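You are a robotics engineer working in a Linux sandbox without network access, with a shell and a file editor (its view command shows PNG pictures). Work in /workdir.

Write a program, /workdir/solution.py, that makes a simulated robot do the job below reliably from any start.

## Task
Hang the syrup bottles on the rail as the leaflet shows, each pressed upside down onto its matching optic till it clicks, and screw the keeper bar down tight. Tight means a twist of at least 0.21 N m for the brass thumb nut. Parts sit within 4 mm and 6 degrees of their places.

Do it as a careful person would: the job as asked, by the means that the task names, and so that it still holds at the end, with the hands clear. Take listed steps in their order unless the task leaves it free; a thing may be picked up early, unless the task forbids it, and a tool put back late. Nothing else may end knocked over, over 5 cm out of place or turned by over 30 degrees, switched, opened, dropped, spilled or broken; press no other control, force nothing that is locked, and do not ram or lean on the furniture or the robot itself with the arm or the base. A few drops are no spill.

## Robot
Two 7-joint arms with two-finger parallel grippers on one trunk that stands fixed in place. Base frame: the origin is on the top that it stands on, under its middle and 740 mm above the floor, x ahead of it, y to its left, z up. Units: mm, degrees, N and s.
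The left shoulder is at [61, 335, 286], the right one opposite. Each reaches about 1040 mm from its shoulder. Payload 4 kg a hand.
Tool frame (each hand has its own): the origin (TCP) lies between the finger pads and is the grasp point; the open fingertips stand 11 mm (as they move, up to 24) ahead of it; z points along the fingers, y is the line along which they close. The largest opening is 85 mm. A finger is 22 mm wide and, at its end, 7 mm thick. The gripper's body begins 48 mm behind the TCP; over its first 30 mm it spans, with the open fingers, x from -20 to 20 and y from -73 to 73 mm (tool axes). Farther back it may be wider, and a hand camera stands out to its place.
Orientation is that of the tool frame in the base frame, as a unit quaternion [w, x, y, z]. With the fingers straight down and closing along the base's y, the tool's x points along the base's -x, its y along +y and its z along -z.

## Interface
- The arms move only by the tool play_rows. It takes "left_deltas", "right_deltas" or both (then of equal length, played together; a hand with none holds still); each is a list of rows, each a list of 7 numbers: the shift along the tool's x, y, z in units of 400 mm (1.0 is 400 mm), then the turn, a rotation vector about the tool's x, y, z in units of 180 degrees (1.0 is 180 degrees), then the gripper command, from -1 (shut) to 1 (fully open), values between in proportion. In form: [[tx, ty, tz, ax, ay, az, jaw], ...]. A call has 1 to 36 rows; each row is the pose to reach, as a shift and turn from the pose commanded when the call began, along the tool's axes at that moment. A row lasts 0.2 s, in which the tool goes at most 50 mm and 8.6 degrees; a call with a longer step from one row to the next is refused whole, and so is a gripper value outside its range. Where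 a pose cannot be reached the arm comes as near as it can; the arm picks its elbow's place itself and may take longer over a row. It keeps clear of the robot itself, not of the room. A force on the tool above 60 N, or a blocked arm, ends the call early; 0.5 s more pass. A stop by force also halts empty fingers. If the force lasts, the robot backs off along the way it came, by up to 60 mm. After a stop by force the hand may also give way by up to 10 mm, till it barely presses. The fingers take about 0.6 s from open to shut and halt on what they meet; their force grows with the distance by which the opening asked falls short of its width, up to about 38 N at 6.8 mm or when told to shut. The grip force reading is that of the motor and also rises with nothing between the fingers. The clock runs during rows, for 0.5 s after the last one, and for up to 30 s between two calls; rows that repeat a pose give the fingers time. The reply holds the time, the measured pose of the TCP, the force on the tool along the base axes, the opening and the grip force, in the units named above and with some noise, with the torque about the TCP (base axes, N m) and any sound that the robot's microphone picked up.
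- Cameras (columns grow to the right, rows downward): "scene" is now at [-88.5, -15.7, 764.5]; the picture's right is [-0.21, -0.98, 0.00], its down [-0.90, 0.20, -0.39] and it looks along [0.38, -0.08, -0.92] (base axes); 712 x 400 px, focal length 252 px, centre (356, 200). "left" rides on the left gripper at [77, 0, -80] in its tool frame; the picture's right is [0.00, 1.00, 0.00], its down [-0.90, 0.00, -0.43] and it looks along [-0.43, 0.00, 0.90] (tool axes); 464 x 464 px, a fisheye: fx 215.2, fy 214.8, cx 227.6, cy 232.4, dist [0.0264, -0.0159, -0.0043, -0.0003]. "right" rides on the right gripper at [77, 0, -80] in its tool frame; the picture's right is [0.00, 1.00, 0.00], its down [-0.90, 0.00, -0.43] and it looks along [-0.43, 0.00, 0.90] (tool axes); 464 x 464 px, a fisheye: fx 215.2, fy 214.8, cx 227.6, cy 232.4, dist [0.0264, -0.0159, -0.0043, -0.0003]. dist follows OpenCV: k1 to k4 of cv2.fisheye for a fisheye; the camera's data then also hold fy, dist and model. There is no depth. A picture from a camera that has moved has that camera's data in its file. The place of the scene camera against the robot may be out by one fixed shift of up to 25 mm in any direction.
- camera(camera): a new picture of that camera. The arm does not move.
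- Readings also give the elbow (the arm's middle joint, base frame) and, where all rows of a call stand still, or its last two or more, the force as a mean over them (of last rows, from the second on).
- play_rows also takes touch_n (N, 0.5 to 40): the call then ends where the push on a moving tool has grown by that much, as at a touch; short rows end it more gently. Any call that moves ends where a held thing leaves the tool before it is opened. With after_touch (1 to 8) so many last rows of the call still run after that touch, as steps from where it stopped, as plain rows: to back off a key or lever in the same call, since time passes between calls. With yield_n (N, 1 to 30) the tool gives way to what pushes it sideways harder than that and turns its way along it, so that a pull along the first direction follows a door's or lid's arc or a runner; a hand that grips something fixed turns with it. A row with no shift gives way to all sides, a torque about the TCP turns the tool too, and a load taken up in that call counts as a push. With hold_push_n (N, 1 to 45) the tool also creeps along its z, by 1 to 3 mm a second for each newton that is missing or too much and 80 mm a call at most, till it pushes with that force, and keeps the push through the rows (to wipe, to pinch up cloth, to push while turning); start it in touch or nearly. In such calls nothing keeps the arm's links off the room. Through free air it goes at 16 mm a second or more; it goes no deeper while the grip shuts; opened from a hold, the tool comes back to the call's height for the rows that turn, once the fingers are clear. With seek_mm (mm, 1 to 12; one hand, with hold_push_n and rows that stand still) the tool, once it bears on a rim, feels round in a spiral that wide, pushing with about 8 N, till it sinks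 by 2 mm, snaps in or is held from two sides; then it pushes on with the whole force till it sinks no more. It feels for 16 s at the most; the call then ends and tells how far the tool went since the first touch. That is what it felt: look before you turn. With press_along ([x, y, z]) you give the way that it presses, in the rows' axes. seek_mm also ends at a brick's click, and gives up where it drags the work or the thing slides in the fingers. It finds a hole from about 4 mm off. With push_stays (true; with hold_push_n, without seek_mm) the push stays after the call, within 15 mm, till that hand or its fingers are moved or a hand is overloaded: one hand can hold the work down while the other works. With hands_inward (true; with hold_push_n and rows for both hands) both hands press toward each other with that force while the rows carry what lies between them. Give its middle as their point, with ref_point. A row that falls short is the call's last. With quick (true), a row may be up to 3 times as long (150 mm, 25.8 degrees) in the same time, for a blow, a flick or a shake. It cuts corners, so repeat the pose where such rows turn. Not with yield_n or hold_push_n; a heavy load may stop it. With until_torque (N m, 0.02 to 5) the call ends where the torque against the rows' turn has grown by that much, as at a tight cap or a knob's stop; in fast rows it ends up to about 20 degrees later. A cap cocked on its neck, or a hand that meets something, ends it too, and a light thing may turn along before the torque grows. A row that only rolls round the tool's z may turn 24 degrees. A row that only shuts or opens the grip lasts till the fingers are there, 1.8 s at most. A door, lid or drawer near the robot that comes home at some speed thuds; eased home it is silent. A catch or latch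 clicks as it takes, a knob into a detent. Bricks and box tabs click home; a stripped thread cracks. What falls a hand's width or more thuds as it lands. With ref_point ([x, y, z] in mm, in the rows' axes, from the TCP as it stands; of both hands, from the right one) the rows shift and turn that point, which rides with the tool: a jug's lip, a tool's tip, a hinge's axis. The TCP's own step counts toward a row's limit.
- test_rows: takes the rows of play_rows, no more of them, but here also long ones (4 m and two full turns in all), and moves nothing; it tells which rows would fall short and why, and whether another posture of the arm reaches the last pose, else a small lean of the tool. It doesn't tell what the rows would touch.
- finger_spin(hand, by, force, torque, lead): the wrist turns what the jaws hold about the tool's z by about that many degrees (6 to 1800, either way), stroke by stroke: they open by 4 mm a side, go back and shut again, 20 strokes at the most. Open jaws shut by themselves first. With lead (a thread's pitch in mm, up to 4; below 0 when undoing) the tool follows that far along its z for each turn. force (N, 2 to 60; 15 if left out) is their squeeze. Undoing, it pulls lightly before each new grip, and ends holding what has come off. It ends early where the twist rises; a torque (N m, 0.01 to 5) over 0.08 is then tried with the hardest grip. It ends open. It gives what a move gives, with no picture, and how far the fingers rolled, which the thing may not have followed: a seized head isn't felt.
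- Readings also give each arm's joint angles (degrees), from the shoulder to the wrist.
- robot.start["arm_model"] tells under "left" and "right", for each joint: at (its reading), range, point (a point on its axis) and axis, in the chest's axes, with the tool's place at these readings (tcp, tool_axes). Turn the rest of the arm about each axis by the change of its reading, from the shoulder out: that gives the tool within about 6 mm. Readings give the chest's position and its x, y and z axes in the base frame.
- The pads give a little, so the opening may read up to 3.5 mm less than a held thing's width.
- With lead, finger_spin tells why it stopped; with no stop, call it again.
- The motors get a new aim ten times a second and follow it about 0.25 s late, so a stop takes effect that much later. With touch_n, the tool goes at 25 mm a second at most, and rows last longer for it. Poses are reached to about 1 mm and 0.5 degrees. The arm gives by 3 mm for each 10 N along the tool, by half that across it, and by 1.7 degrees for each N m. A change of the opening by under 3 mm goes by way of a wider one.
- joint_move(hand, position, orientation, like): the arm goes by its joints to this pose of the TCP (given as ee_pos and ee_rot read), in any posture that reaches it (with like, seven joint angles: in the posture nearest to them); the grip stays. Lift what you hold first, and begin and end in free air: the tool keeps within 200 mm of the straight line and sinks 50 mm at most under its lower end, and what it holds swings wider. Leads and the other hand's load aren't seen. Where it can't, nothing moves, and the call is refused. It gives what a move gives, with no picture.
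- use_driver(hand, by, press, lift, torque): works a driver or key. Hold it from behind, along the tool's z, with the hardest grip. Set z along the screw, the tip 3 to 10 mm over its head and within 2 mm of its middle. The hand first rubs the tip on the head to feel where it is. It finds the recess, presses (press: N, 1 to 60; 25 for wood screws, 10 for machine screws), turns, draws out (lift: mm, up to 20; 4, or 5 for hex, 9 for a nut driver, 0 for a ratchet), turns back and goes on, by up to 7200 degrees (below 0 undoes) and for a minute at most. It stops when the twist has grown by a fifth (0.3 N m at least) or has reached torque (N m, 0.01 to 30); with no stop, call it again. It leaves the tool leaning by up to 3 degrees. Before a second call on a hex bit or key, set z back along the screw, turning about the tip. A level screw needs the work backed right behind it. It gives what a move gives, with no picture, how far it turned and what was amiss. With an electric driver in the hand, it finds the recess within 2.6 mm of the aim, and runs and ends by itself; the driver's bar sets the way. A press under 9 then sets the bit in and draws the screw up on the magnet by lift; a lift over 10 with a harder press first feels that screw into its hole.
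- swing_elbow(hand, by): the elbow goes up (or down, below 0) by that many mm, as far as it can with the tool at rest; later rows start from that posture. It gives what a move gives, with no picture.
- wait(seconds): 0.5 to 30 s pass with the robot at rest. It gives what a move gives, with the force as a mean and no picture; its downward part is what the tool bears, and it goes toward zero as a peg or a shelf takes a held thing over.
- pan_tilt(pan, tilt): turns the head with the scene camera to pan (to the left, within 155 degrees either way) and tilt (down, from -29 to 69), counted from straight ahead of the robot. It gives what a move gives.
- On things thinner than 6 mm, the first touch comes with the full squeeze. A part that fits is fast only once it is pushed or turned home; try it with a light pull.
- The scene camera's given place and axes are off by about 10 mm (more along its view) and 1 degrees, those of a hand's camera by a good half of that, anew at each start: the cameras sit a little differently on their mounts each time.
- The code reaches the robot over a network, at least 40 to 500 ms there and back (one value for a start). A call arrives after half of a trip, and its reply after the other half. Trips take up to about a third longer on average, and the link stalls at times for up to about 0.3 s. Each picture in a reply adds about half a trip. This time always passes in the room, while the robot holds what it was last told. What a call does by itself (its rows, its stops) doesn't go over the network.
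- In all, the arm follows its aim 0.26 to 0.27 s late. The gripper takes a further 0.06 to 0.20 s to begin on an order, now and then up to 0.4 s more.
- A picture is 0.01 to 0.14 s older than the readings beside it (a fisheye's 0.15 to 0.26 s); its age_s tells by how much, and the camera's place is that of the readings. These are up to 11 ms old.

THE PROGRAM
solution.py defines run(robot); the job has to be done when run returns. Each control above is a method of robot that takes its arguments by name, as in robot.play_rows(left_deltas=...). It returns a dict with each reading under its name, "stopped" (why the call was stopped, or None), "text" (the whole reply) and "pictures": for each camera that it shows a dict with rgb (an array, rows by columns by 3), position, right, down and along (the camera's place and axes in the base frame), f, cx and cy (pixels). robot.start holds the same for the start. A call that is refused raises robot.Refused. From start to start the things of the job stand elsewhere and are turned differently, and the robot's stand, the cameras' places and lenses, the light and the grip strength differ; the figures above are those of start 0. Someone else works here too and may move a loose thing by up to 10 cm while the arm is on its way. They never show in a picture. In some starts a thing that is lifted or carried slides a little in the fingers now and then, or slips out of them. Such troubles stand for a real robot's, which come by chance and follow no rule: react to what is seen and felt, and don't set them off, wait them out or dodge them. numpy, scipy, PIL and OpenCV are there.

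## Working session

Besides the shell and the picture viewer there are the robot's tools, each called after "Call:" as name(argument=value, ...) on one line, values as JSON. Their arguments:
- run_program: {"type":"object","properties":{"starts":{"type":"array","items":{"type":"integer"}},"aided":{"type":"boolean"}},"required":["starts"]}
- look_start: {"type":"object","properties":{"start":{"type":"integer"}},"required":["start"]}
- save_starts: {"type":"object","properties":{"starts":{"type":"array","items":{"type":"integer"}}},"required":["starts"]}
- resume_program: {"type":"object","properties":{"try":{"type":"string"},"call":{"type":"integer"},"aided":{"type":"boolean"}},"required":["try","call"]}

Start 0 reads:
time: 0.0
left_ee_pos: [344.9, 150.2, 411.7]
left_ee_rot: [0.0, 0.0, 1.0, 0.0]
left_ft_force: [0.2, -0.7, 0.0]
left_wrist_torque: [-0.05, 0.0, 0.01]
left_gripper_width: 85.3
left_finger_force: 0.1
left_joint angles: [10.5, 4.1, -23.5, 83.5, 1.6, 92.8, 146.1]
left_elbow: [88.6, 330.1, 704.8]
right_ee_pos: [361.4, -104.6, 381.6]
right_ee_rot: [0.0, 0.0, 1.0, 0.0]
right_ft_force: [0.2, 0.1, -0.9]
right_wrist_torque: [0.01, 0.04, -0.01]
right_gripper_width: 85.3
right_finger_force: 0.2
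right_joint angles: [18.6, 9.7, -22.1, 82.9, 3.6, 88.1, 139.5]
right_elbow: [125.6, -316.0, 702.3]
chest position: [0.1, -0.0, 285.9]
chest axes: [[1.0, 0.0, 0.0], [0.0, 1.0, 0.0], [0.0, 0.0, 1.0]]
head pan, tilt: [-12.4, 67.3]
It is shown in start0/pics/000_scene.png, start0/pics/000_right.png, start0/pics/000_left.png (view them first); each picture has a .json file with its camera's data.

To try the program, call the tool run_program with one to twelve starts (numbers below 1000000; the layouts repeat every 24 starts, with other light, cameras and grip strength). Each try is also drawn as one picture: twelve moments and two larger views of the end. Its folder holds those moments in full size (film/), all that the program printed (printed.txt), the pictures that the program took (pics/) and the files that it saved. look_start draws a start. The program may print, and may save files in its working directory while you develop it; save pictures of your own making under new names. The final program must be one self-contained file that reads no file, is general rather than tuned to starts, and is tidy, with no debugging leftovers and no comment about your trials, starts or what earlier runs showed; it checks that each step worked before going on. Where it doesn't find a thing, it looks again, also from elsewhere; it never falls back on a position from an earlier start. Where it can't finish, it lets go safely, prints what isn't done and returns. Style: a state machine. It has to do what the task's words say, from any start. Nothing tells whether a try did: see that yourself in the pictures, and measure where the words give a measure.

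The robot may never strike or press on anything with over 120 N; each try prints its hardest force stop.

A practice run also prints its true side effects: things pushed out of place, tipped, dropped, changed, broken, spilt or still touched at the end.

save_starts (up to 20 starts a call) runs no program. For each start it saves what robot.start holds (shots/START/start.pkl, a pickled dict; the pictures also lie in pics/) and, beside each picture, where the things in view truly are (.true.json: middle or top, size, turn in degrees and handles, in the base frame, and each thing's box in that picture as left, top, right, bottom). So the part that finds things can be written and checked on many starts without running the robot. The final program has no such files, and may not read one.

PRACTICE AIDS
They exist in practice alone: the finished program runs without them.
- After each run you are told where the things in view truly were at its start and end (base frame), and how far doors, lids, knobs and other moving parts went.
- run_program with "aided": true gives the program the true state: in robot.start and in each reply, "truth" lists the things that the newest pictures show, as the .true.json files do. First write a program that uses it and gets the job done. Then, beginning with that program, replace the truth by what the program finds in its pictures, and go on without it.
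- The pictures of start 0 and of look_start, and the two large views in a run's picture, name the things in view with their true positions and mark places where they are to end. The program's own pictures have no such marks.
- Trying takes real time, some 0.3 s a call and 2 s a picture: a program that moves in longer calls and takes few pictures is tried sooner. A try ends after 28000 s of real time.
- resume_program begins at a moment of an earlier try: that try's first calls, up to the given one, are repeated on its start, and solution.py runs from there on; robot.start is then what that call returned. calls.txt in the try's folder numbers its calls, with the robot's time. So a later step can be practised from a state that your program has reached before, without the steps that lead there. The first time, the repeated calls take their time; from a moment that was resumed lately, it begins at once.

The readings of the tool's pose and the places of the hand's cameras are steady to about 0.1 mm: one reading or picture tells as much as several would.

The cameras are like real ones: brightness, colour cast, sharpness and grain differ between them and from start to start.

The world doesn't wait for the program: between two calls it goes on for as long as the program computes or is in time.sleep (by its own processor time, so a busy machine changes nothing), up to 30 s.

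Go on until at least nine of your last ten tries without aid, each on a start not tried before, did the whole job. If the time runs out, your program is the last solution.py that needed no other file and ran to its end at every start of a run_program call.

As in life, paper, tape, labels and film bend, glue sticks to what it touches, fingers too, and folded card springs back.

```bash
cd /workdir; ls -laR . | head -50; for f in start0/pics/*.json; do echo $f; cat $f; echo; done; nproc; free -g; python3 --version
```

```text
.:
total 16
drwxr-xr-x  4 agent agent 4096 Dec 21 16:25 .
drwxr-xr-x 22 root  root  4096 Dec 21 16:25 ..
drwxr-xr-x  2 agent agent 4096 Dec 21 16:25 pics
drwxr-xr-x  3 agent agent 4096 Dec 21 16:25 start0

./pics:
total 8
drwxr-xr-x 2 agent agent 4096 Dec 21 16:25 .
drwxr-xr-x 4 agent agent 4096 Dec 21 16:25 ..

./start0:
total 12
drwxr-xr-x 3 agent agent 4096 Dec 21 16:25 .
drwxr-xr-x 4 agent agent 4096 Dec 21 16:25 ..
drwxr-xr-x 2 agent agent 4096 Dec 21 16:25 pics

./start0/pics:
total 948
drwxr-xr-x 2 agent agent   4096 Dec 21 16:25 .
drwxr-xr-x 3 agent agent   4096 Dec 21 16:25 ..
-rw-r--r-- 1 agent agent    268 Jan  1  1970 000_left.json
-rw-r--r-- 1 agent agent 267860 Jan  1  1970 000_left.png
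-rw-r--r-- 1 agent agent    269 Jan  1  1970 000_right.json
-rw-r--r-- 1 agent agent 272167 Jan  1  1970 000_right.png
-rw-r--r-- 1 agent agent    196 Jan  1  1970 000_scene.json
-rw-r--r-- 1 agent agent 403564 Jan  1  1970 000_scene.png
start0/pics/000_left.json
{"position": [268.0, 149.4, 491.8], "right": [-0.001, 1.0, 0.0002], "down": [0.9024, 0.0009, 0.4308], "along": [0.4308, 0.0006, -0.9024], "f": 215.2, "cx": 227.6, "cy": 232.4, "fy": 214.8, "dist": [0.0264, -0.0159, -0.0043, -0.0003], "model": "fisheye", "age_s": 0.21}
start0/pics/000_right.json
{"position": [284.5, -104.1, 462.5], "right": [-0.001, 1.0, 0.0006], "down": [0.9022, 0.0007, 0.4312], "along": [0.4312, 0.001, -0.9022], "f": 215.2, "cx": 227.6, "cy": 232.4, "fy": 214.8, "dist": [0.0264, -0.0159, -0.0043, -0.0003], "model": "fisheye", "age_s": 0.205}
start0/pics/000_scene.json
{"position": [-88.5, -15.7, 764.5], "right": [-0.2145, -0.9767, 0.0], "down": [-0.9012, 0.1979, -0.3855], "along": [0.3766, -0.0827, -0.9227], "f": 251.5, "cx": 356.0, "cy": 200.0, "age_s": 0.024}
2
               total        used        free      shared  buff/cache   available
Mem:               3           0           3           0           0           3
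Swap:              0           0           0
Python 3.13.15
```

View /workdir/start0/pics/000_scene.png

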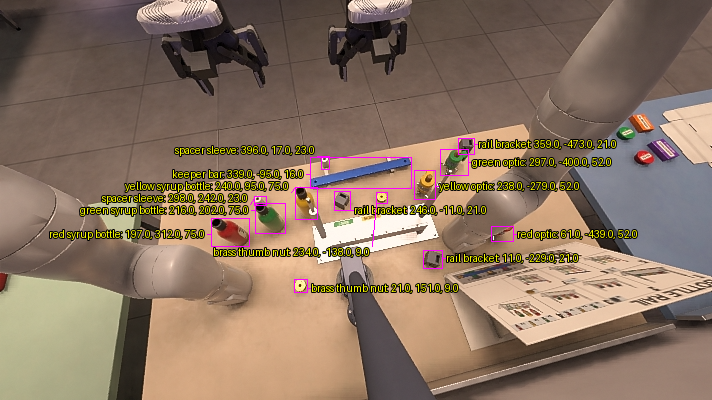

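View /workdir/start0/pics/000_right.png

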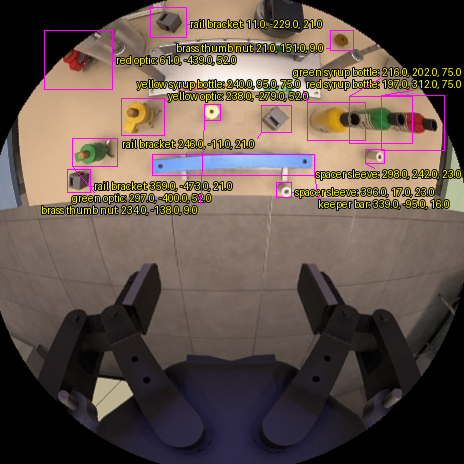

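View /workdir/start0/pics/000_left.png

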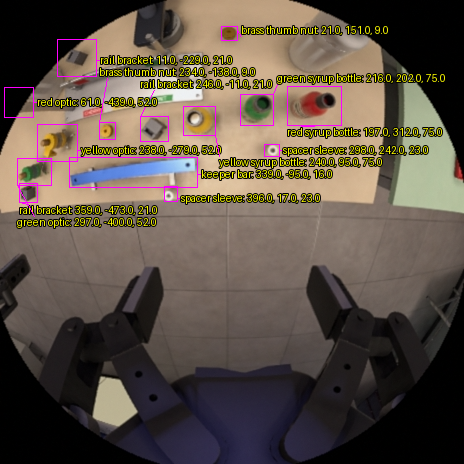

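Call:
look_start(start=1)

```text
time: 0.0
left_ee_pos: [452.8, -81.0, 382.7]
left_ee_rot: [0.001, 0.0, 1.0, -0.001]
left_ft_force: [-0.2, 0.2, -0.7]
left_wrist_torque: [-0.02, 0.0, -0.02]
left_gripper_width: 85.2
left_finger_force: 0.0
left_joint angles: [47.0, 38.7, 2.5, 36.9, -1.6, 104.3, 134.5]
left_elbow: [243.1, 139.9, 614.2]
right_ee_pos: [308.3, -447.4, 463.6]
right_ee_rot: [0.0, 0.0, 1.0, 0.0]
right_ft_force: [-0.2, -0.4, -0.4]
right_wrist_torque: [-0.03, 0.01, 0.0]
right_gripper_width: 85.3
right_finger_force: 0.1
right_joint angles: [-41.2, -4.2, -13.7, 81.6, -1.0, 102.5, -152.8]
right_elbow: [33.4, -313.6, 703.4]
chest position: [0.1, -0.1, 285.8]
chest axes: [[1.0, 0.0, 0.0], [0.0, 1.0, 0.0], [0.0, 0.0, 1.0]]
head pan, tilt: [-20.9, 62.7]
pictures: runs/001_start1/pics/000_scene.png, runs/001_start1/pics/000_right.png, runs/001_start1/pics/000_left.png
```

Call:
save_starts(starts=[0,1,2,3,4,5,6,7,8,9,10,11])

```text
shots/0: start.pkl, pics/000_scene.true.json, pics/000_right.true.json, pics/000_left.true.json
shots/1: start.pkl, pics/000_scene.true.json, pics/000_right.true.json, pics/000_left.true.json
shots/2: start.pkl, pics/000_scene.true.json, pics/000_right.true.json, pics/000_left.true.json
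shots/3: start.pkl, pics/000_scene.true.json, pics/000_right.true.json, pics/000_left.true.json
shots/4: start.pkl, pics/000_scene.true.json, pics/000_right.true.json, pics/000_left.true.json
shots/5: start.pkl, pics/000_scene.true.json, pics/000_right.true.json, pics/000_left.true.json
shots/6: start.pkl, pics/000_scene.true.json, pics/000_right.true.json, pics/000_left.true.json
shots/7: start.pkl, pics/000_scene.true.json, pics/000_right.true.json, pics/000_left.true.json
shots/8: start.pkl, pics/000_scene.true.json, pics/000_right.true.json, pics/000_left.true.json
shots/9: start.pkl, pics/000_scene.true.json, pics/000_right.true.json, pics/000_left.true.json
shots/10: start.pkl, pics/000_scene.true.json, pics/000_right.true.json, pics/000_left.true.json
shots/11: start.pkl, pics/000_scene.true.json, pics/000_right.true.json, pics/000_left.true.json
```

```bash
cd /workdir; ls -R shots/0 runs; cat shots/0/pics/000_scene.true.json; echo; python3 -c "
import pickle,pprint
d=pickle.load(open('shots/0/start.pkl','rb'))
for k,v in d.items():
    if k=='pictures':
        for c,p in v.items():
            print(c,{a:(b if a!='rgb' else b.shape) for a,b in p.items()})
    else: print(k, v)
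"; pip list 2>/dev/null
```

```text
runs:
001_start1

runs/001_start1:
pics

runs/001_start1/pics:
000_left.json
000_left.png
000_right.json
000_right.png
000_scene.json
000_scene.png

shots/0:
pics
start.pkl

shots/0/pics:
000_left.json
000_left.png
000_left.true.json
000_right.json
000_right.png
000_right.true.json
000_scene.json
000_scene.png
000_scene.true.json
{"time_s": 0.0, "things": [{"name": "rail bracket", "centre": [246.0, -11.0, 21.0], "size": [34.0, 37.0, 42.0], "yaw": 49.0, "tilt": 0, "foot_top_z": [0.0, 42.0], "box": [334, 191, 350, 210]}, {"name": "red optic", "centre": [61.0, -439.0, 52.0], "size": [45.0, 61.0, 103.0], "yaw": -72.0, "tilt": 0, "foot_top_z": [0.0, 103.0], "box": [491, 226, 513, 241]}, {"name": "rail bracket", "centre": [359.0, -473.0, 21.0], "size": [34.0, 37.0, 42.0], "yaw": -17.0, "tilt": 0, "foot_top_z": [0.0, 42.0], "box": [458, 138, 474, 154]}, {"name": "yellow optic", "centre": [238.0, -279.0, 52.0], "size": [45.0, 61.0, 103.0], "yaw": -122.0, "tilt": 0, "foot_top_z": [0.0, 103.0], "box": [414, 170, 435, 199]}, {"name": "rail bracket", "centre": [11.0, -229.0, 21.0], "size": [34.0, 37.0, 42.0], "yaw": -31.0, "tilt": 0, "foot_top_z": [0.0, 42.0], "box": [423, 250, 442, 268]}, {"name": "green optic", "centre": [297.0, -400.0, 52.0], "size": [45.0, 61.0, 103.0], "yaw": -175.0, "tilt": 0, "foot_top_z": [0.0, 103.0], "box": [440, 149, 468, 175]}, {"name": "spacer sleeve", "centre": [396.0, 17.0, 23.0], "size": [22.0, 21.0, 45.0], "yaw": -89.0, "tilt": 0, "foot_top_z": [0.0, 45.0], "box": [321, 156, 329, 169]}, {"name": "spacer sleeve", "centre": [298.0, 242.0, 23.0], "size": [22.0, 21.0, 45.0], "yaw": -108.0, "tilt": 0, "foot_top_z": [0.0, 45.0], "box": [254, 196, 266, 205]}, {"name": "keeper bar", "centre": [339.0, -95.0, 16.0], "size":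 [344.0, 30.0, 8.0], "yaw": 92.0, "tilt": 0, "foot_top_z": [12.0, 20.0], "box": [310, 157, 411, 188]}, {"name": "red syrup bottle", "centre": [197.0, 312.0, 75.0], "size": [50.0, 50.0, 150.0], "yaw": -127.0, "tilt": 180, "foot_top_z": [0.0, 150.0], "box": [211, 218, 249, 246]}, {"name": "yellow syrup bottle", "centre": [240.0, 95.0, 75.0], "size": [50.0, 50.0, 150.0], "yaw": -71.0, "tilt": 180, "foot_top_z": [0.0, 150.0], "box": [295, 187, 317, 219]}, {"name": "green syrup bottle", "centre": [216.0, 202.0, 75.0], "size": [50.0, 50.0, 150.0], "yaw": -112.0, "tilt": 180, "foot_top_z": [0.0, 150.0], "box": [255, 203, 285, 233]}, {"name": "brass thumb nut", "centre": [21.0, 151.0, 9.0], "size": [32.0, 30.0, 18.0], "yaw": 150.0, "tilt": 0, "foot_top_z": [0.0, 18.0], "box": [294, 279, 307, 292]}, {"name": "brass thumb nut", "centre": [234.0, -138.0, 9.0], "size": [32.0, 30.0, 18.0], "yaw": 43.0, "tilt": 0, "foot_top_z": [0.0, 18.0], "box": [376, 192, 387, 203]}]}
stopped None
text time: 0.0
left_ee_pos: [344.9, 150.2, 411.7]
left_ee_rot: [0.0, 0.0, 1.0, 0.0]
left_ft_force: [0.2, -0.7, 0.0]
left_wrist_torque: [-0.05, 0.0, 0.01]
left_gripper_width: 85.3
left_finger_force: 0.1
left_joint angles: [10.5, 4.1, -23.5, 83.5, 1.6, 92.8, 146.1]
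left_elbow: [88.6, 330.1, 704.8]
right_ee_pos: [361.4, -104.6, 381.6]
right_ee_rot: [0.0, 0.0, 1.0, 0.0]
right_ft_force: [0.2, 0.1, -0.9]
right_wrist_torque: [0.01, 0.04, -0.01]
right_gripper_width: 85.3
right_finger_force: 0.2
right_joint angles: [18.6, 9.7, -22.1, 82.9, 3.6, 88.1, 139.5]
right_elbow: [125.6, -316.0, 702.3]
chest position: [0.1, -0.0, 285.9]
chest axes: [[1.0, 0.0, 0.0], [0.0, 1.0, 0.0], [0.0, 0.0, 1.0]]
head pan, tilt: [-12.4, 67.3]
time 0.0
left_ee_pos [344.9, 150.2, 411.7]
left_ee_rot [0.0, 0.0, 1.0, 0.0]
left_ft_force [0.2, -0.7, 0.0]
left_wrist_torque [-0.05, 0.0, 0.01]
left_gripper_width 85.3
left_finger_force 0.1
left_joint angles [10.5, 4.1, -23.5, 83.5, 1.6, 92.8, 146.1]
left_elbow [88.6, 330.1, 704.8]
right_ee_pos [361.4, -104.6, 381.6]
right_ee_rot [0.0, 0.0, 1.0, 0.0]
right_ft_force [0.2, 0.1, -0.9]
right_wrist_torque [0.01, 0.04, -0.01]
right_gripper_width 85.3
right_finger_force 0.2
right_joint angles [18.6, 9.7, -22.1, 82.9, 3.6, 88.1, 139.5]
right_elbow [125.6, -316.0, 702.3]
chest position [0.1, -0.0, 285.9]
chest axes [[1.0, 0.0, 0.0], [0.0, 1.0, 0.0], [0.0, 0.0, 1.0]]
head pan, tilt [-12.4, 67.3]
scene {'position': array([-88.5, -15.7, 764.5]), 'right': array([-0.2145, -0.9767,  0.    ]), 'down': array([-0.9012,  0.1979, -0.3855]), 'along': array([ 0.3766, -0.0827, -0.9227]), 'f': 251.5, 'cx': 356.0, 'cy': 200.0, 'age_s': 0.024, 'rgb': (400, 712, 3)}
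right {'position': array([ 284.5, -104.1,  462.5]), 'right': array([-1.e-03,  1.e+00,  6.e-04]), 'down': array([9.022e-01, 7.000e-04, 4.312e-01]), 'along': array([ 0.4312,  0.001 , -0.9022]), 'f': 215.2, 'cx': 227.6, 'cy': 232.4, 'fy': 214.8, 'dist': array([ 0.0264, -0.0159, -0.0043, -0.0003]), 'model': 'fisheye', 'age_s': 0.205, 'rgb': (464, 464, 3)}
left {'position': array([268. , 149.4, 491.8]), 'right': array([-1.e-03,  1.e+00,  2.e-04]), 'down': array([9.024e-01, 9.000e-04, 4.308e-01]), 'along': array([ 4.308e-01,  6.000e-04, -9.024e-01]), 'f': 215.2, 'cx': 227.6, 'cy': 232.4, 'fy': 214.8, 'dist': array([ 0.0264, -0.0159, -0.0043, -0.0003]), 'model': 'fisheye', 'age_s': 0.21, 'rgb': (464, 464, 3)}
arm_model {'left': {'at': [10.5, 4.08, -23.51, 83.47, 1.62, 92.79, 146.12], 'range': [[-175.0, 175.0], [-126.0, 126.0], [-175.0, 175.0], [2.0, 145.0], [-175.0, 175.0], [-117.0, 117.0], [-175.0, 175.0]], 'point': [[60.0, 330.0, -128.3], [61.0, 335.3, 0.0], [76.8, 338.8, 209.9], [88.0, 330.8, 419.9], [257.3, 209.5, 430.2], [345.0, 150.4, 435.4], [344.9, 150.2, 267.9]], 'axis': [[0.0, 0.0, -1.0], [0.1822, 0.9833, 0.0], [0.0699, -0.013, 0.9975], [0.5583, 0.8292, -0.0284], [0.8293, -0.5567, 0.0487], [0.5574, 0.8303, -0.0001], [-0.0001, 0.0, -1.0]], 'slides': [False, False, False, False, False, False, False], 'tcp': [344.9, 150.2, 125.9], 'tool_axes': [[-1.0, 0.0, 0.0001], [0.0, 1.0, 0.0], [-0.0001, 0.0, -1.0]]}, 'right': {'at': [18.57, 9.69, -22.09, 82.87, 3.63, 88.13, 139.5], 'range': [[-175.0, 175.0], [-126.0, 126.0], [-175.0, 175.0], [2.0, 145.0], [-175.0, 175.0], [-117.0, 117.0], [-175.0, 175.0]], 'point': [[60.0, -330.0, -128.3], [61.7, -335.1, 0.0], [97.3, -329.9, 207.4], [126.8, -313.7, 415.2], [281.1, -173.6, 408.8], [361.5, -104.7, 405.4], [361.4, -104.6, 237.9]], 'axis':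 [[0.0, 0.0, 1.0], [-0.3185, 0.9479, 0.0], [-0.1596, -0.0536, -0.9857], [-0.6465, 0.7603, 0.0633], [-0.7601, -0.649, 0.0324], [-0.6494, 0.7605, 0.0], [-0.0002, -0.0001, 1.0]], 'slides': [False, False, False, False, False, False, False], 'tcp': [361.4, -104.6, 95.9], 'tool_axes': [[-1.0, 0.0001, -0.0002], [0.0001, 1.0, 0.0001], [0.0002, 0.0001, -1.0]]}}
```

View /workdir/runs/001_start1/pics/000_scene.png

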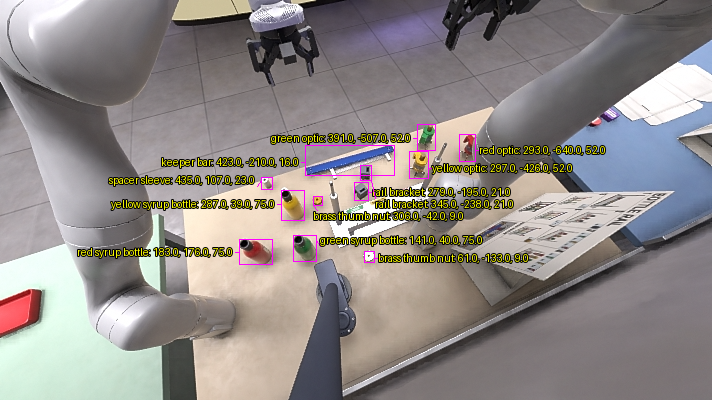

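```bash
cd /workdir; mkdir -p v; python3 -c "
import cv2,numpy as np
ims=[cv2.imread(f'shots/{i}/pics/000_scene.png') for i in range(12)]
cv2.imwrite('v/a.png',np.vstack([np.hstack(ims[i*2:i*2+2]) for i in range(3)]))
cv2.imwrite('v/b.png',np.vstack([np.hstack(ims[6+i*2:6+i*2+2]) for i in range(3)]))
cv2.imwrite('v/c.png',cv2.resize(ims[0][110:400,180:690],None,fx=3,fy=3,interpolation=cv2.INTER_CUBIC))
"
```

```text
(no output)
```

View /workdir/v/a.png

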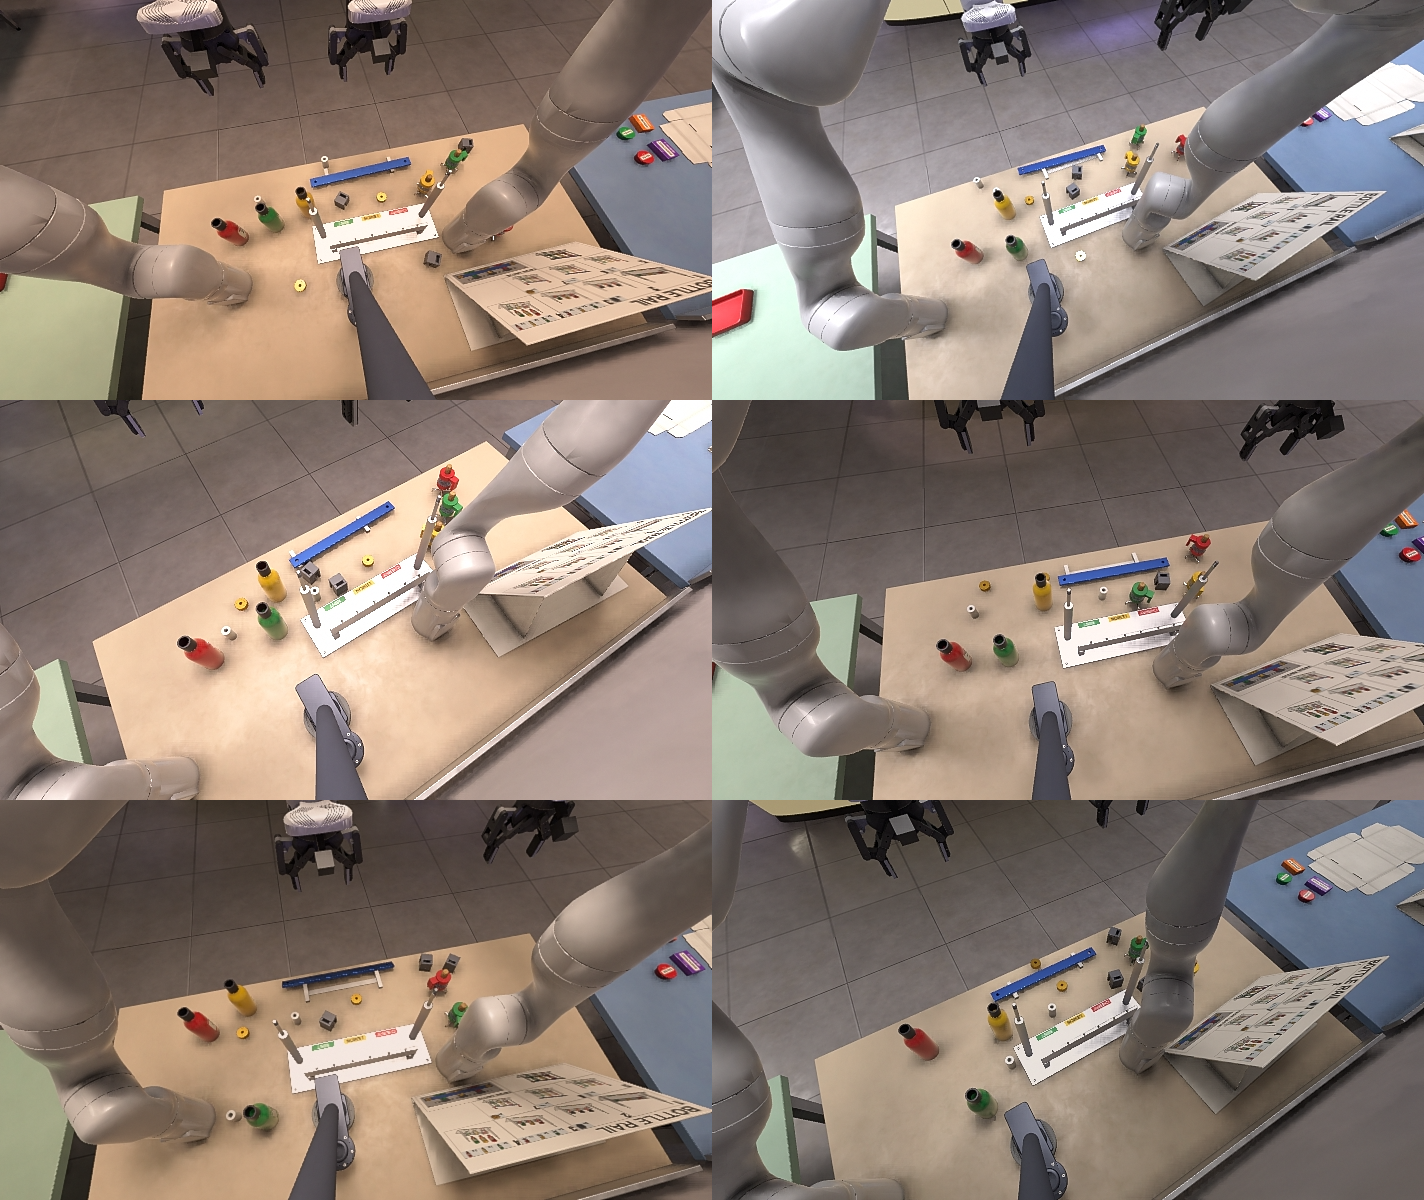

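View /workdir/v/b.png

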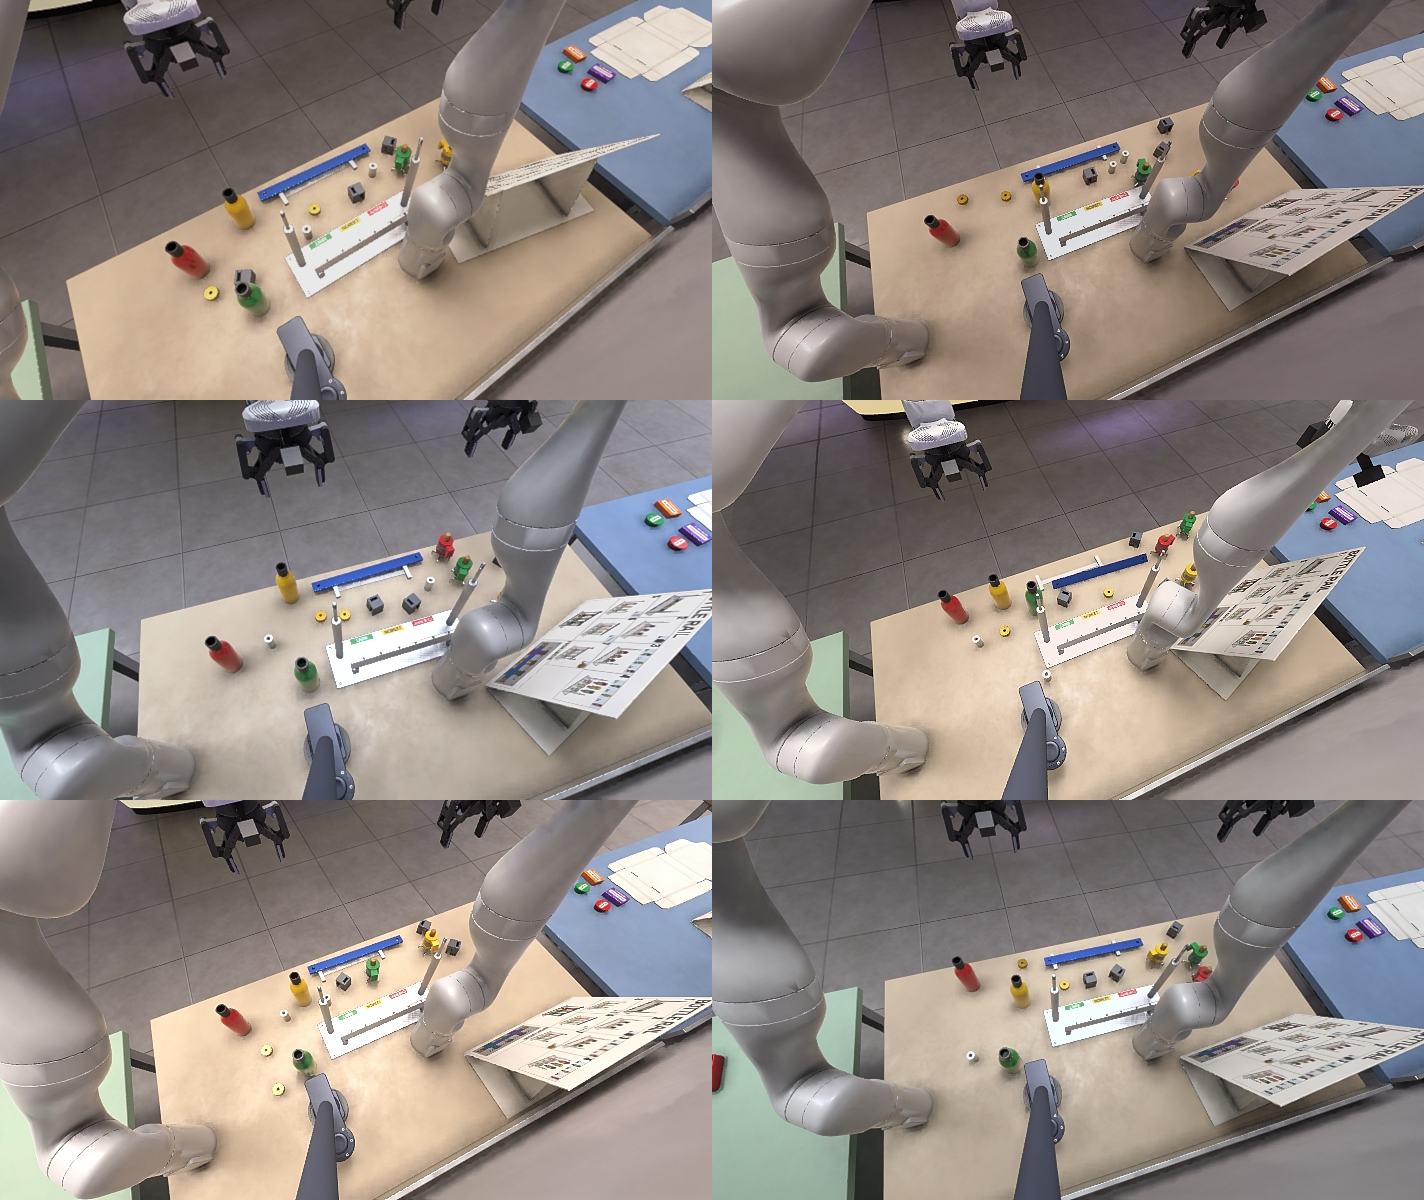

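View /workdir/v/c.png

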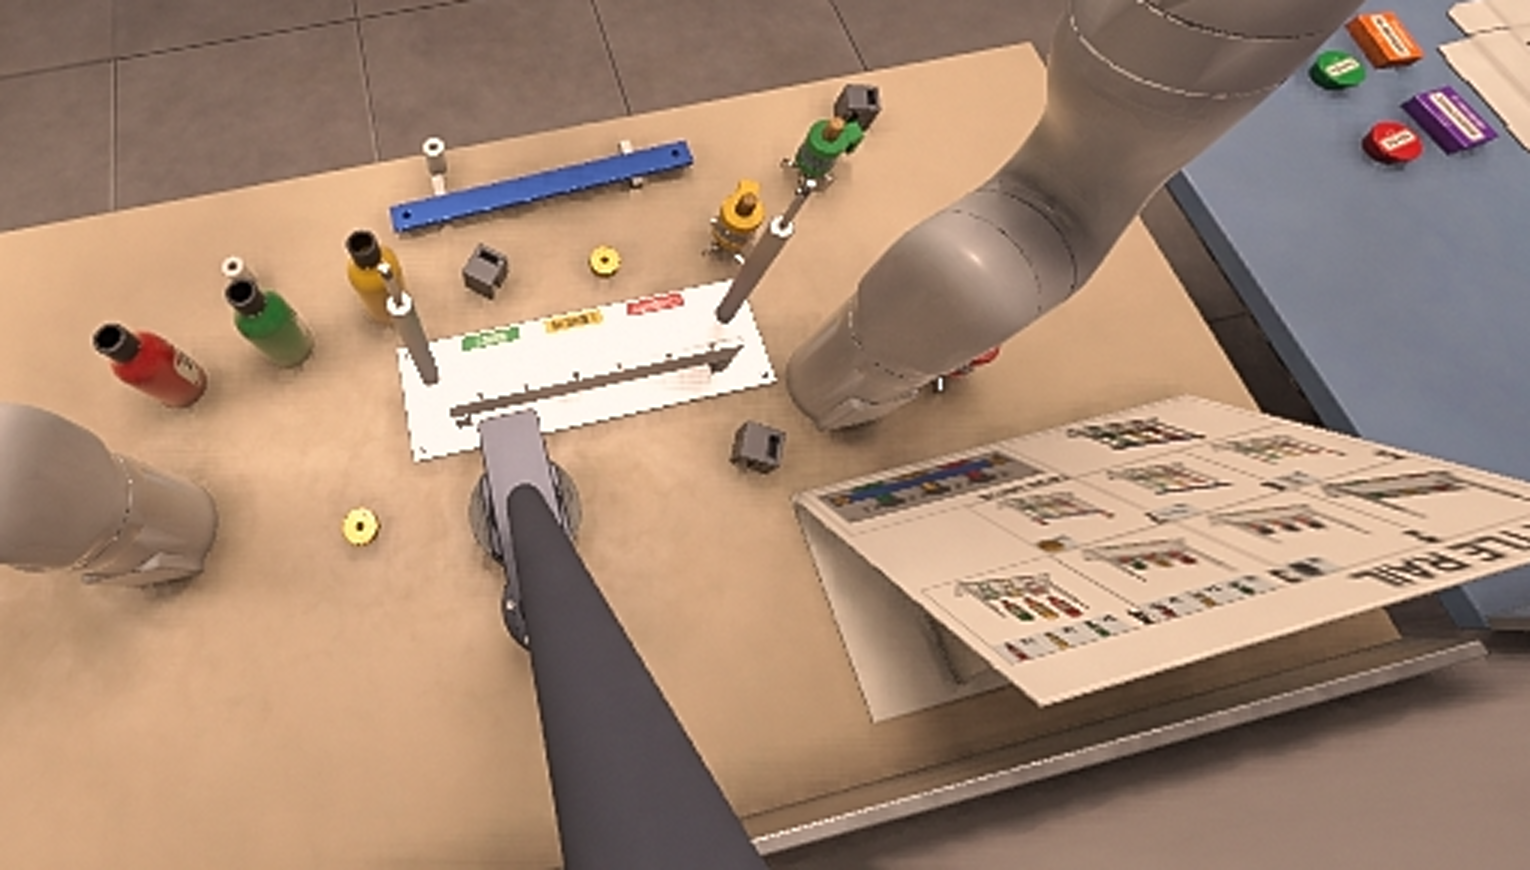

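Call:
save_starts(starts=[12,13,14,15,16,17,18,19,20,21,22,23])

```text
shots/12: start.pkl, pics/000_scene.true.json, pics/000_right.true.json, pics/000_left.true.json
shots/13: start.pkl, pics/000_scene.true.json, pics/000_right.true.json, pics/000_left.true.json
shots/14: start.pkl, pics/000_scene.true.json, pics/000_right.true.json, pics/000_left.true.json
shots/15: start.pkl, pics/000_scene.true.json, pics/000_right.true.json, pics/000_left.true.json
shots/16: start.pkl, pics/000_scene.true.json, pics/000_right.true.json, pics/000_left.true.json
shots/17: start.pkl, pics/000_scene.true.json, pics/000_right.true.json, pics/000_left.true.json
shots/18: start.pkl, pics/000_scene.true.json, pics/000_right.true.json, pics/000_left.true.json
shots/19: start.pkl, pics/000_scene.true.json, pics/000_right.true.json, pics/000_left.true.json
shots/20: start.pkl, pics/000_scene.true.json, pics/000_right.true.json, pics/000_left.true.json
shots/21: start.pkl, pics/000_scene.true.json, pics/000_right.true.json, pics/000_left.true.json
shots/22: start.pkl, pics/000_scene.true.json, pics/000_right.true.json, pics/000_left.true.json
shots/23: start.pkl, pics/000_scene.true.json, pics/000_right.true.json, pics/000_left.true.json
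```

```bash
cd /workdir; python3 -c "
import pickle,numpy as np,json
d=pickle.load(open('shots/0/start.pkl','rb'))
p=d['pictures']['scene']
def ray(u,v):
    r=p['along']+p['right']*(u-p['cx'])/p['f']+p['down']*(v-p['cy'])/p['f']
    return r
def atz(u,v,z):
    r=ray(u,v); return (p['position']+r*(z-p['position'][2])/r[2]).round(0)
def c(u,v): return (180+u/3,110+v/3)
for n,(u,v) in dict(bl=(795,497),br=(1190,395),footback=(875,720),p1=(398,348),p2=(730,280),p3=(775,382),p4=(415,460),post1=(430,380),post2=(722,318)).items():
    print(n,atz(*c(u,v),0))
for z in (200,250,300,350,400): print(z,atz(*c(1040,705),z), atz(*c(400,303),z),atz(*c(783,228),z),atz(*c(810,186),z))
import cv2,scipy; print(cv2.__version__,scipy.__version__,np.__version__)
"; pip list 2>/dev/null; which gcc g++ cc clang
```

```text
bl [ -67. -287.    0.]
br [ -58. -718.    0.]
footback [-261. -290.    0.]
p1 [166.  69.   0.]
p2 [ 165. -297.    0.]
p3 [  46. -307.    0.]
p4 [48. 69.  0.]
post1 [125.  41.   0.]
post2 [ 125. -275.    0.]
200 [-231. -327.  200.] [136.  39. 200.] [ 133. -281.  200.] [ 166. -317.  200.]
250 [-218. -299.  250.] [116.  34. 250.] [ 114. -258.  250.] [ 144. -290.  250.]
300 [-206. -272.  300.] [ 96.  30. 300.] [  94. -234.  300.] [ 121. -264.  300.]
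350 [-193. -244.  350.] [ 76.  25. 350.] [  74. -211.  350.] [  98. -237.  350.]
400 [-180. -217.  400.] [ 56.  20. 400.] [  55. -187.  400.] [  76. -210.  400.]
4.12.0 1.16.1 2.3.5which: no gcc in (/usr/local/sbin:/usr/local/bin:/usr/sbin:/usr/bin:/sbin:/bin)
which: no g++ in (/usr/local/sbin:/usr/local/bin:/usr/sbin:/usr/bin:/sbin:/bin)
which: no cc in (/usr/local/sbin:/usr/local/bin:/usr/sbin:/usr/bin:/sbin:/bin)
which: no clang in (/usr/local/sbin:/usr/local/bin:/usr/sbin:/usr/bin:/sbin:/bin)
```

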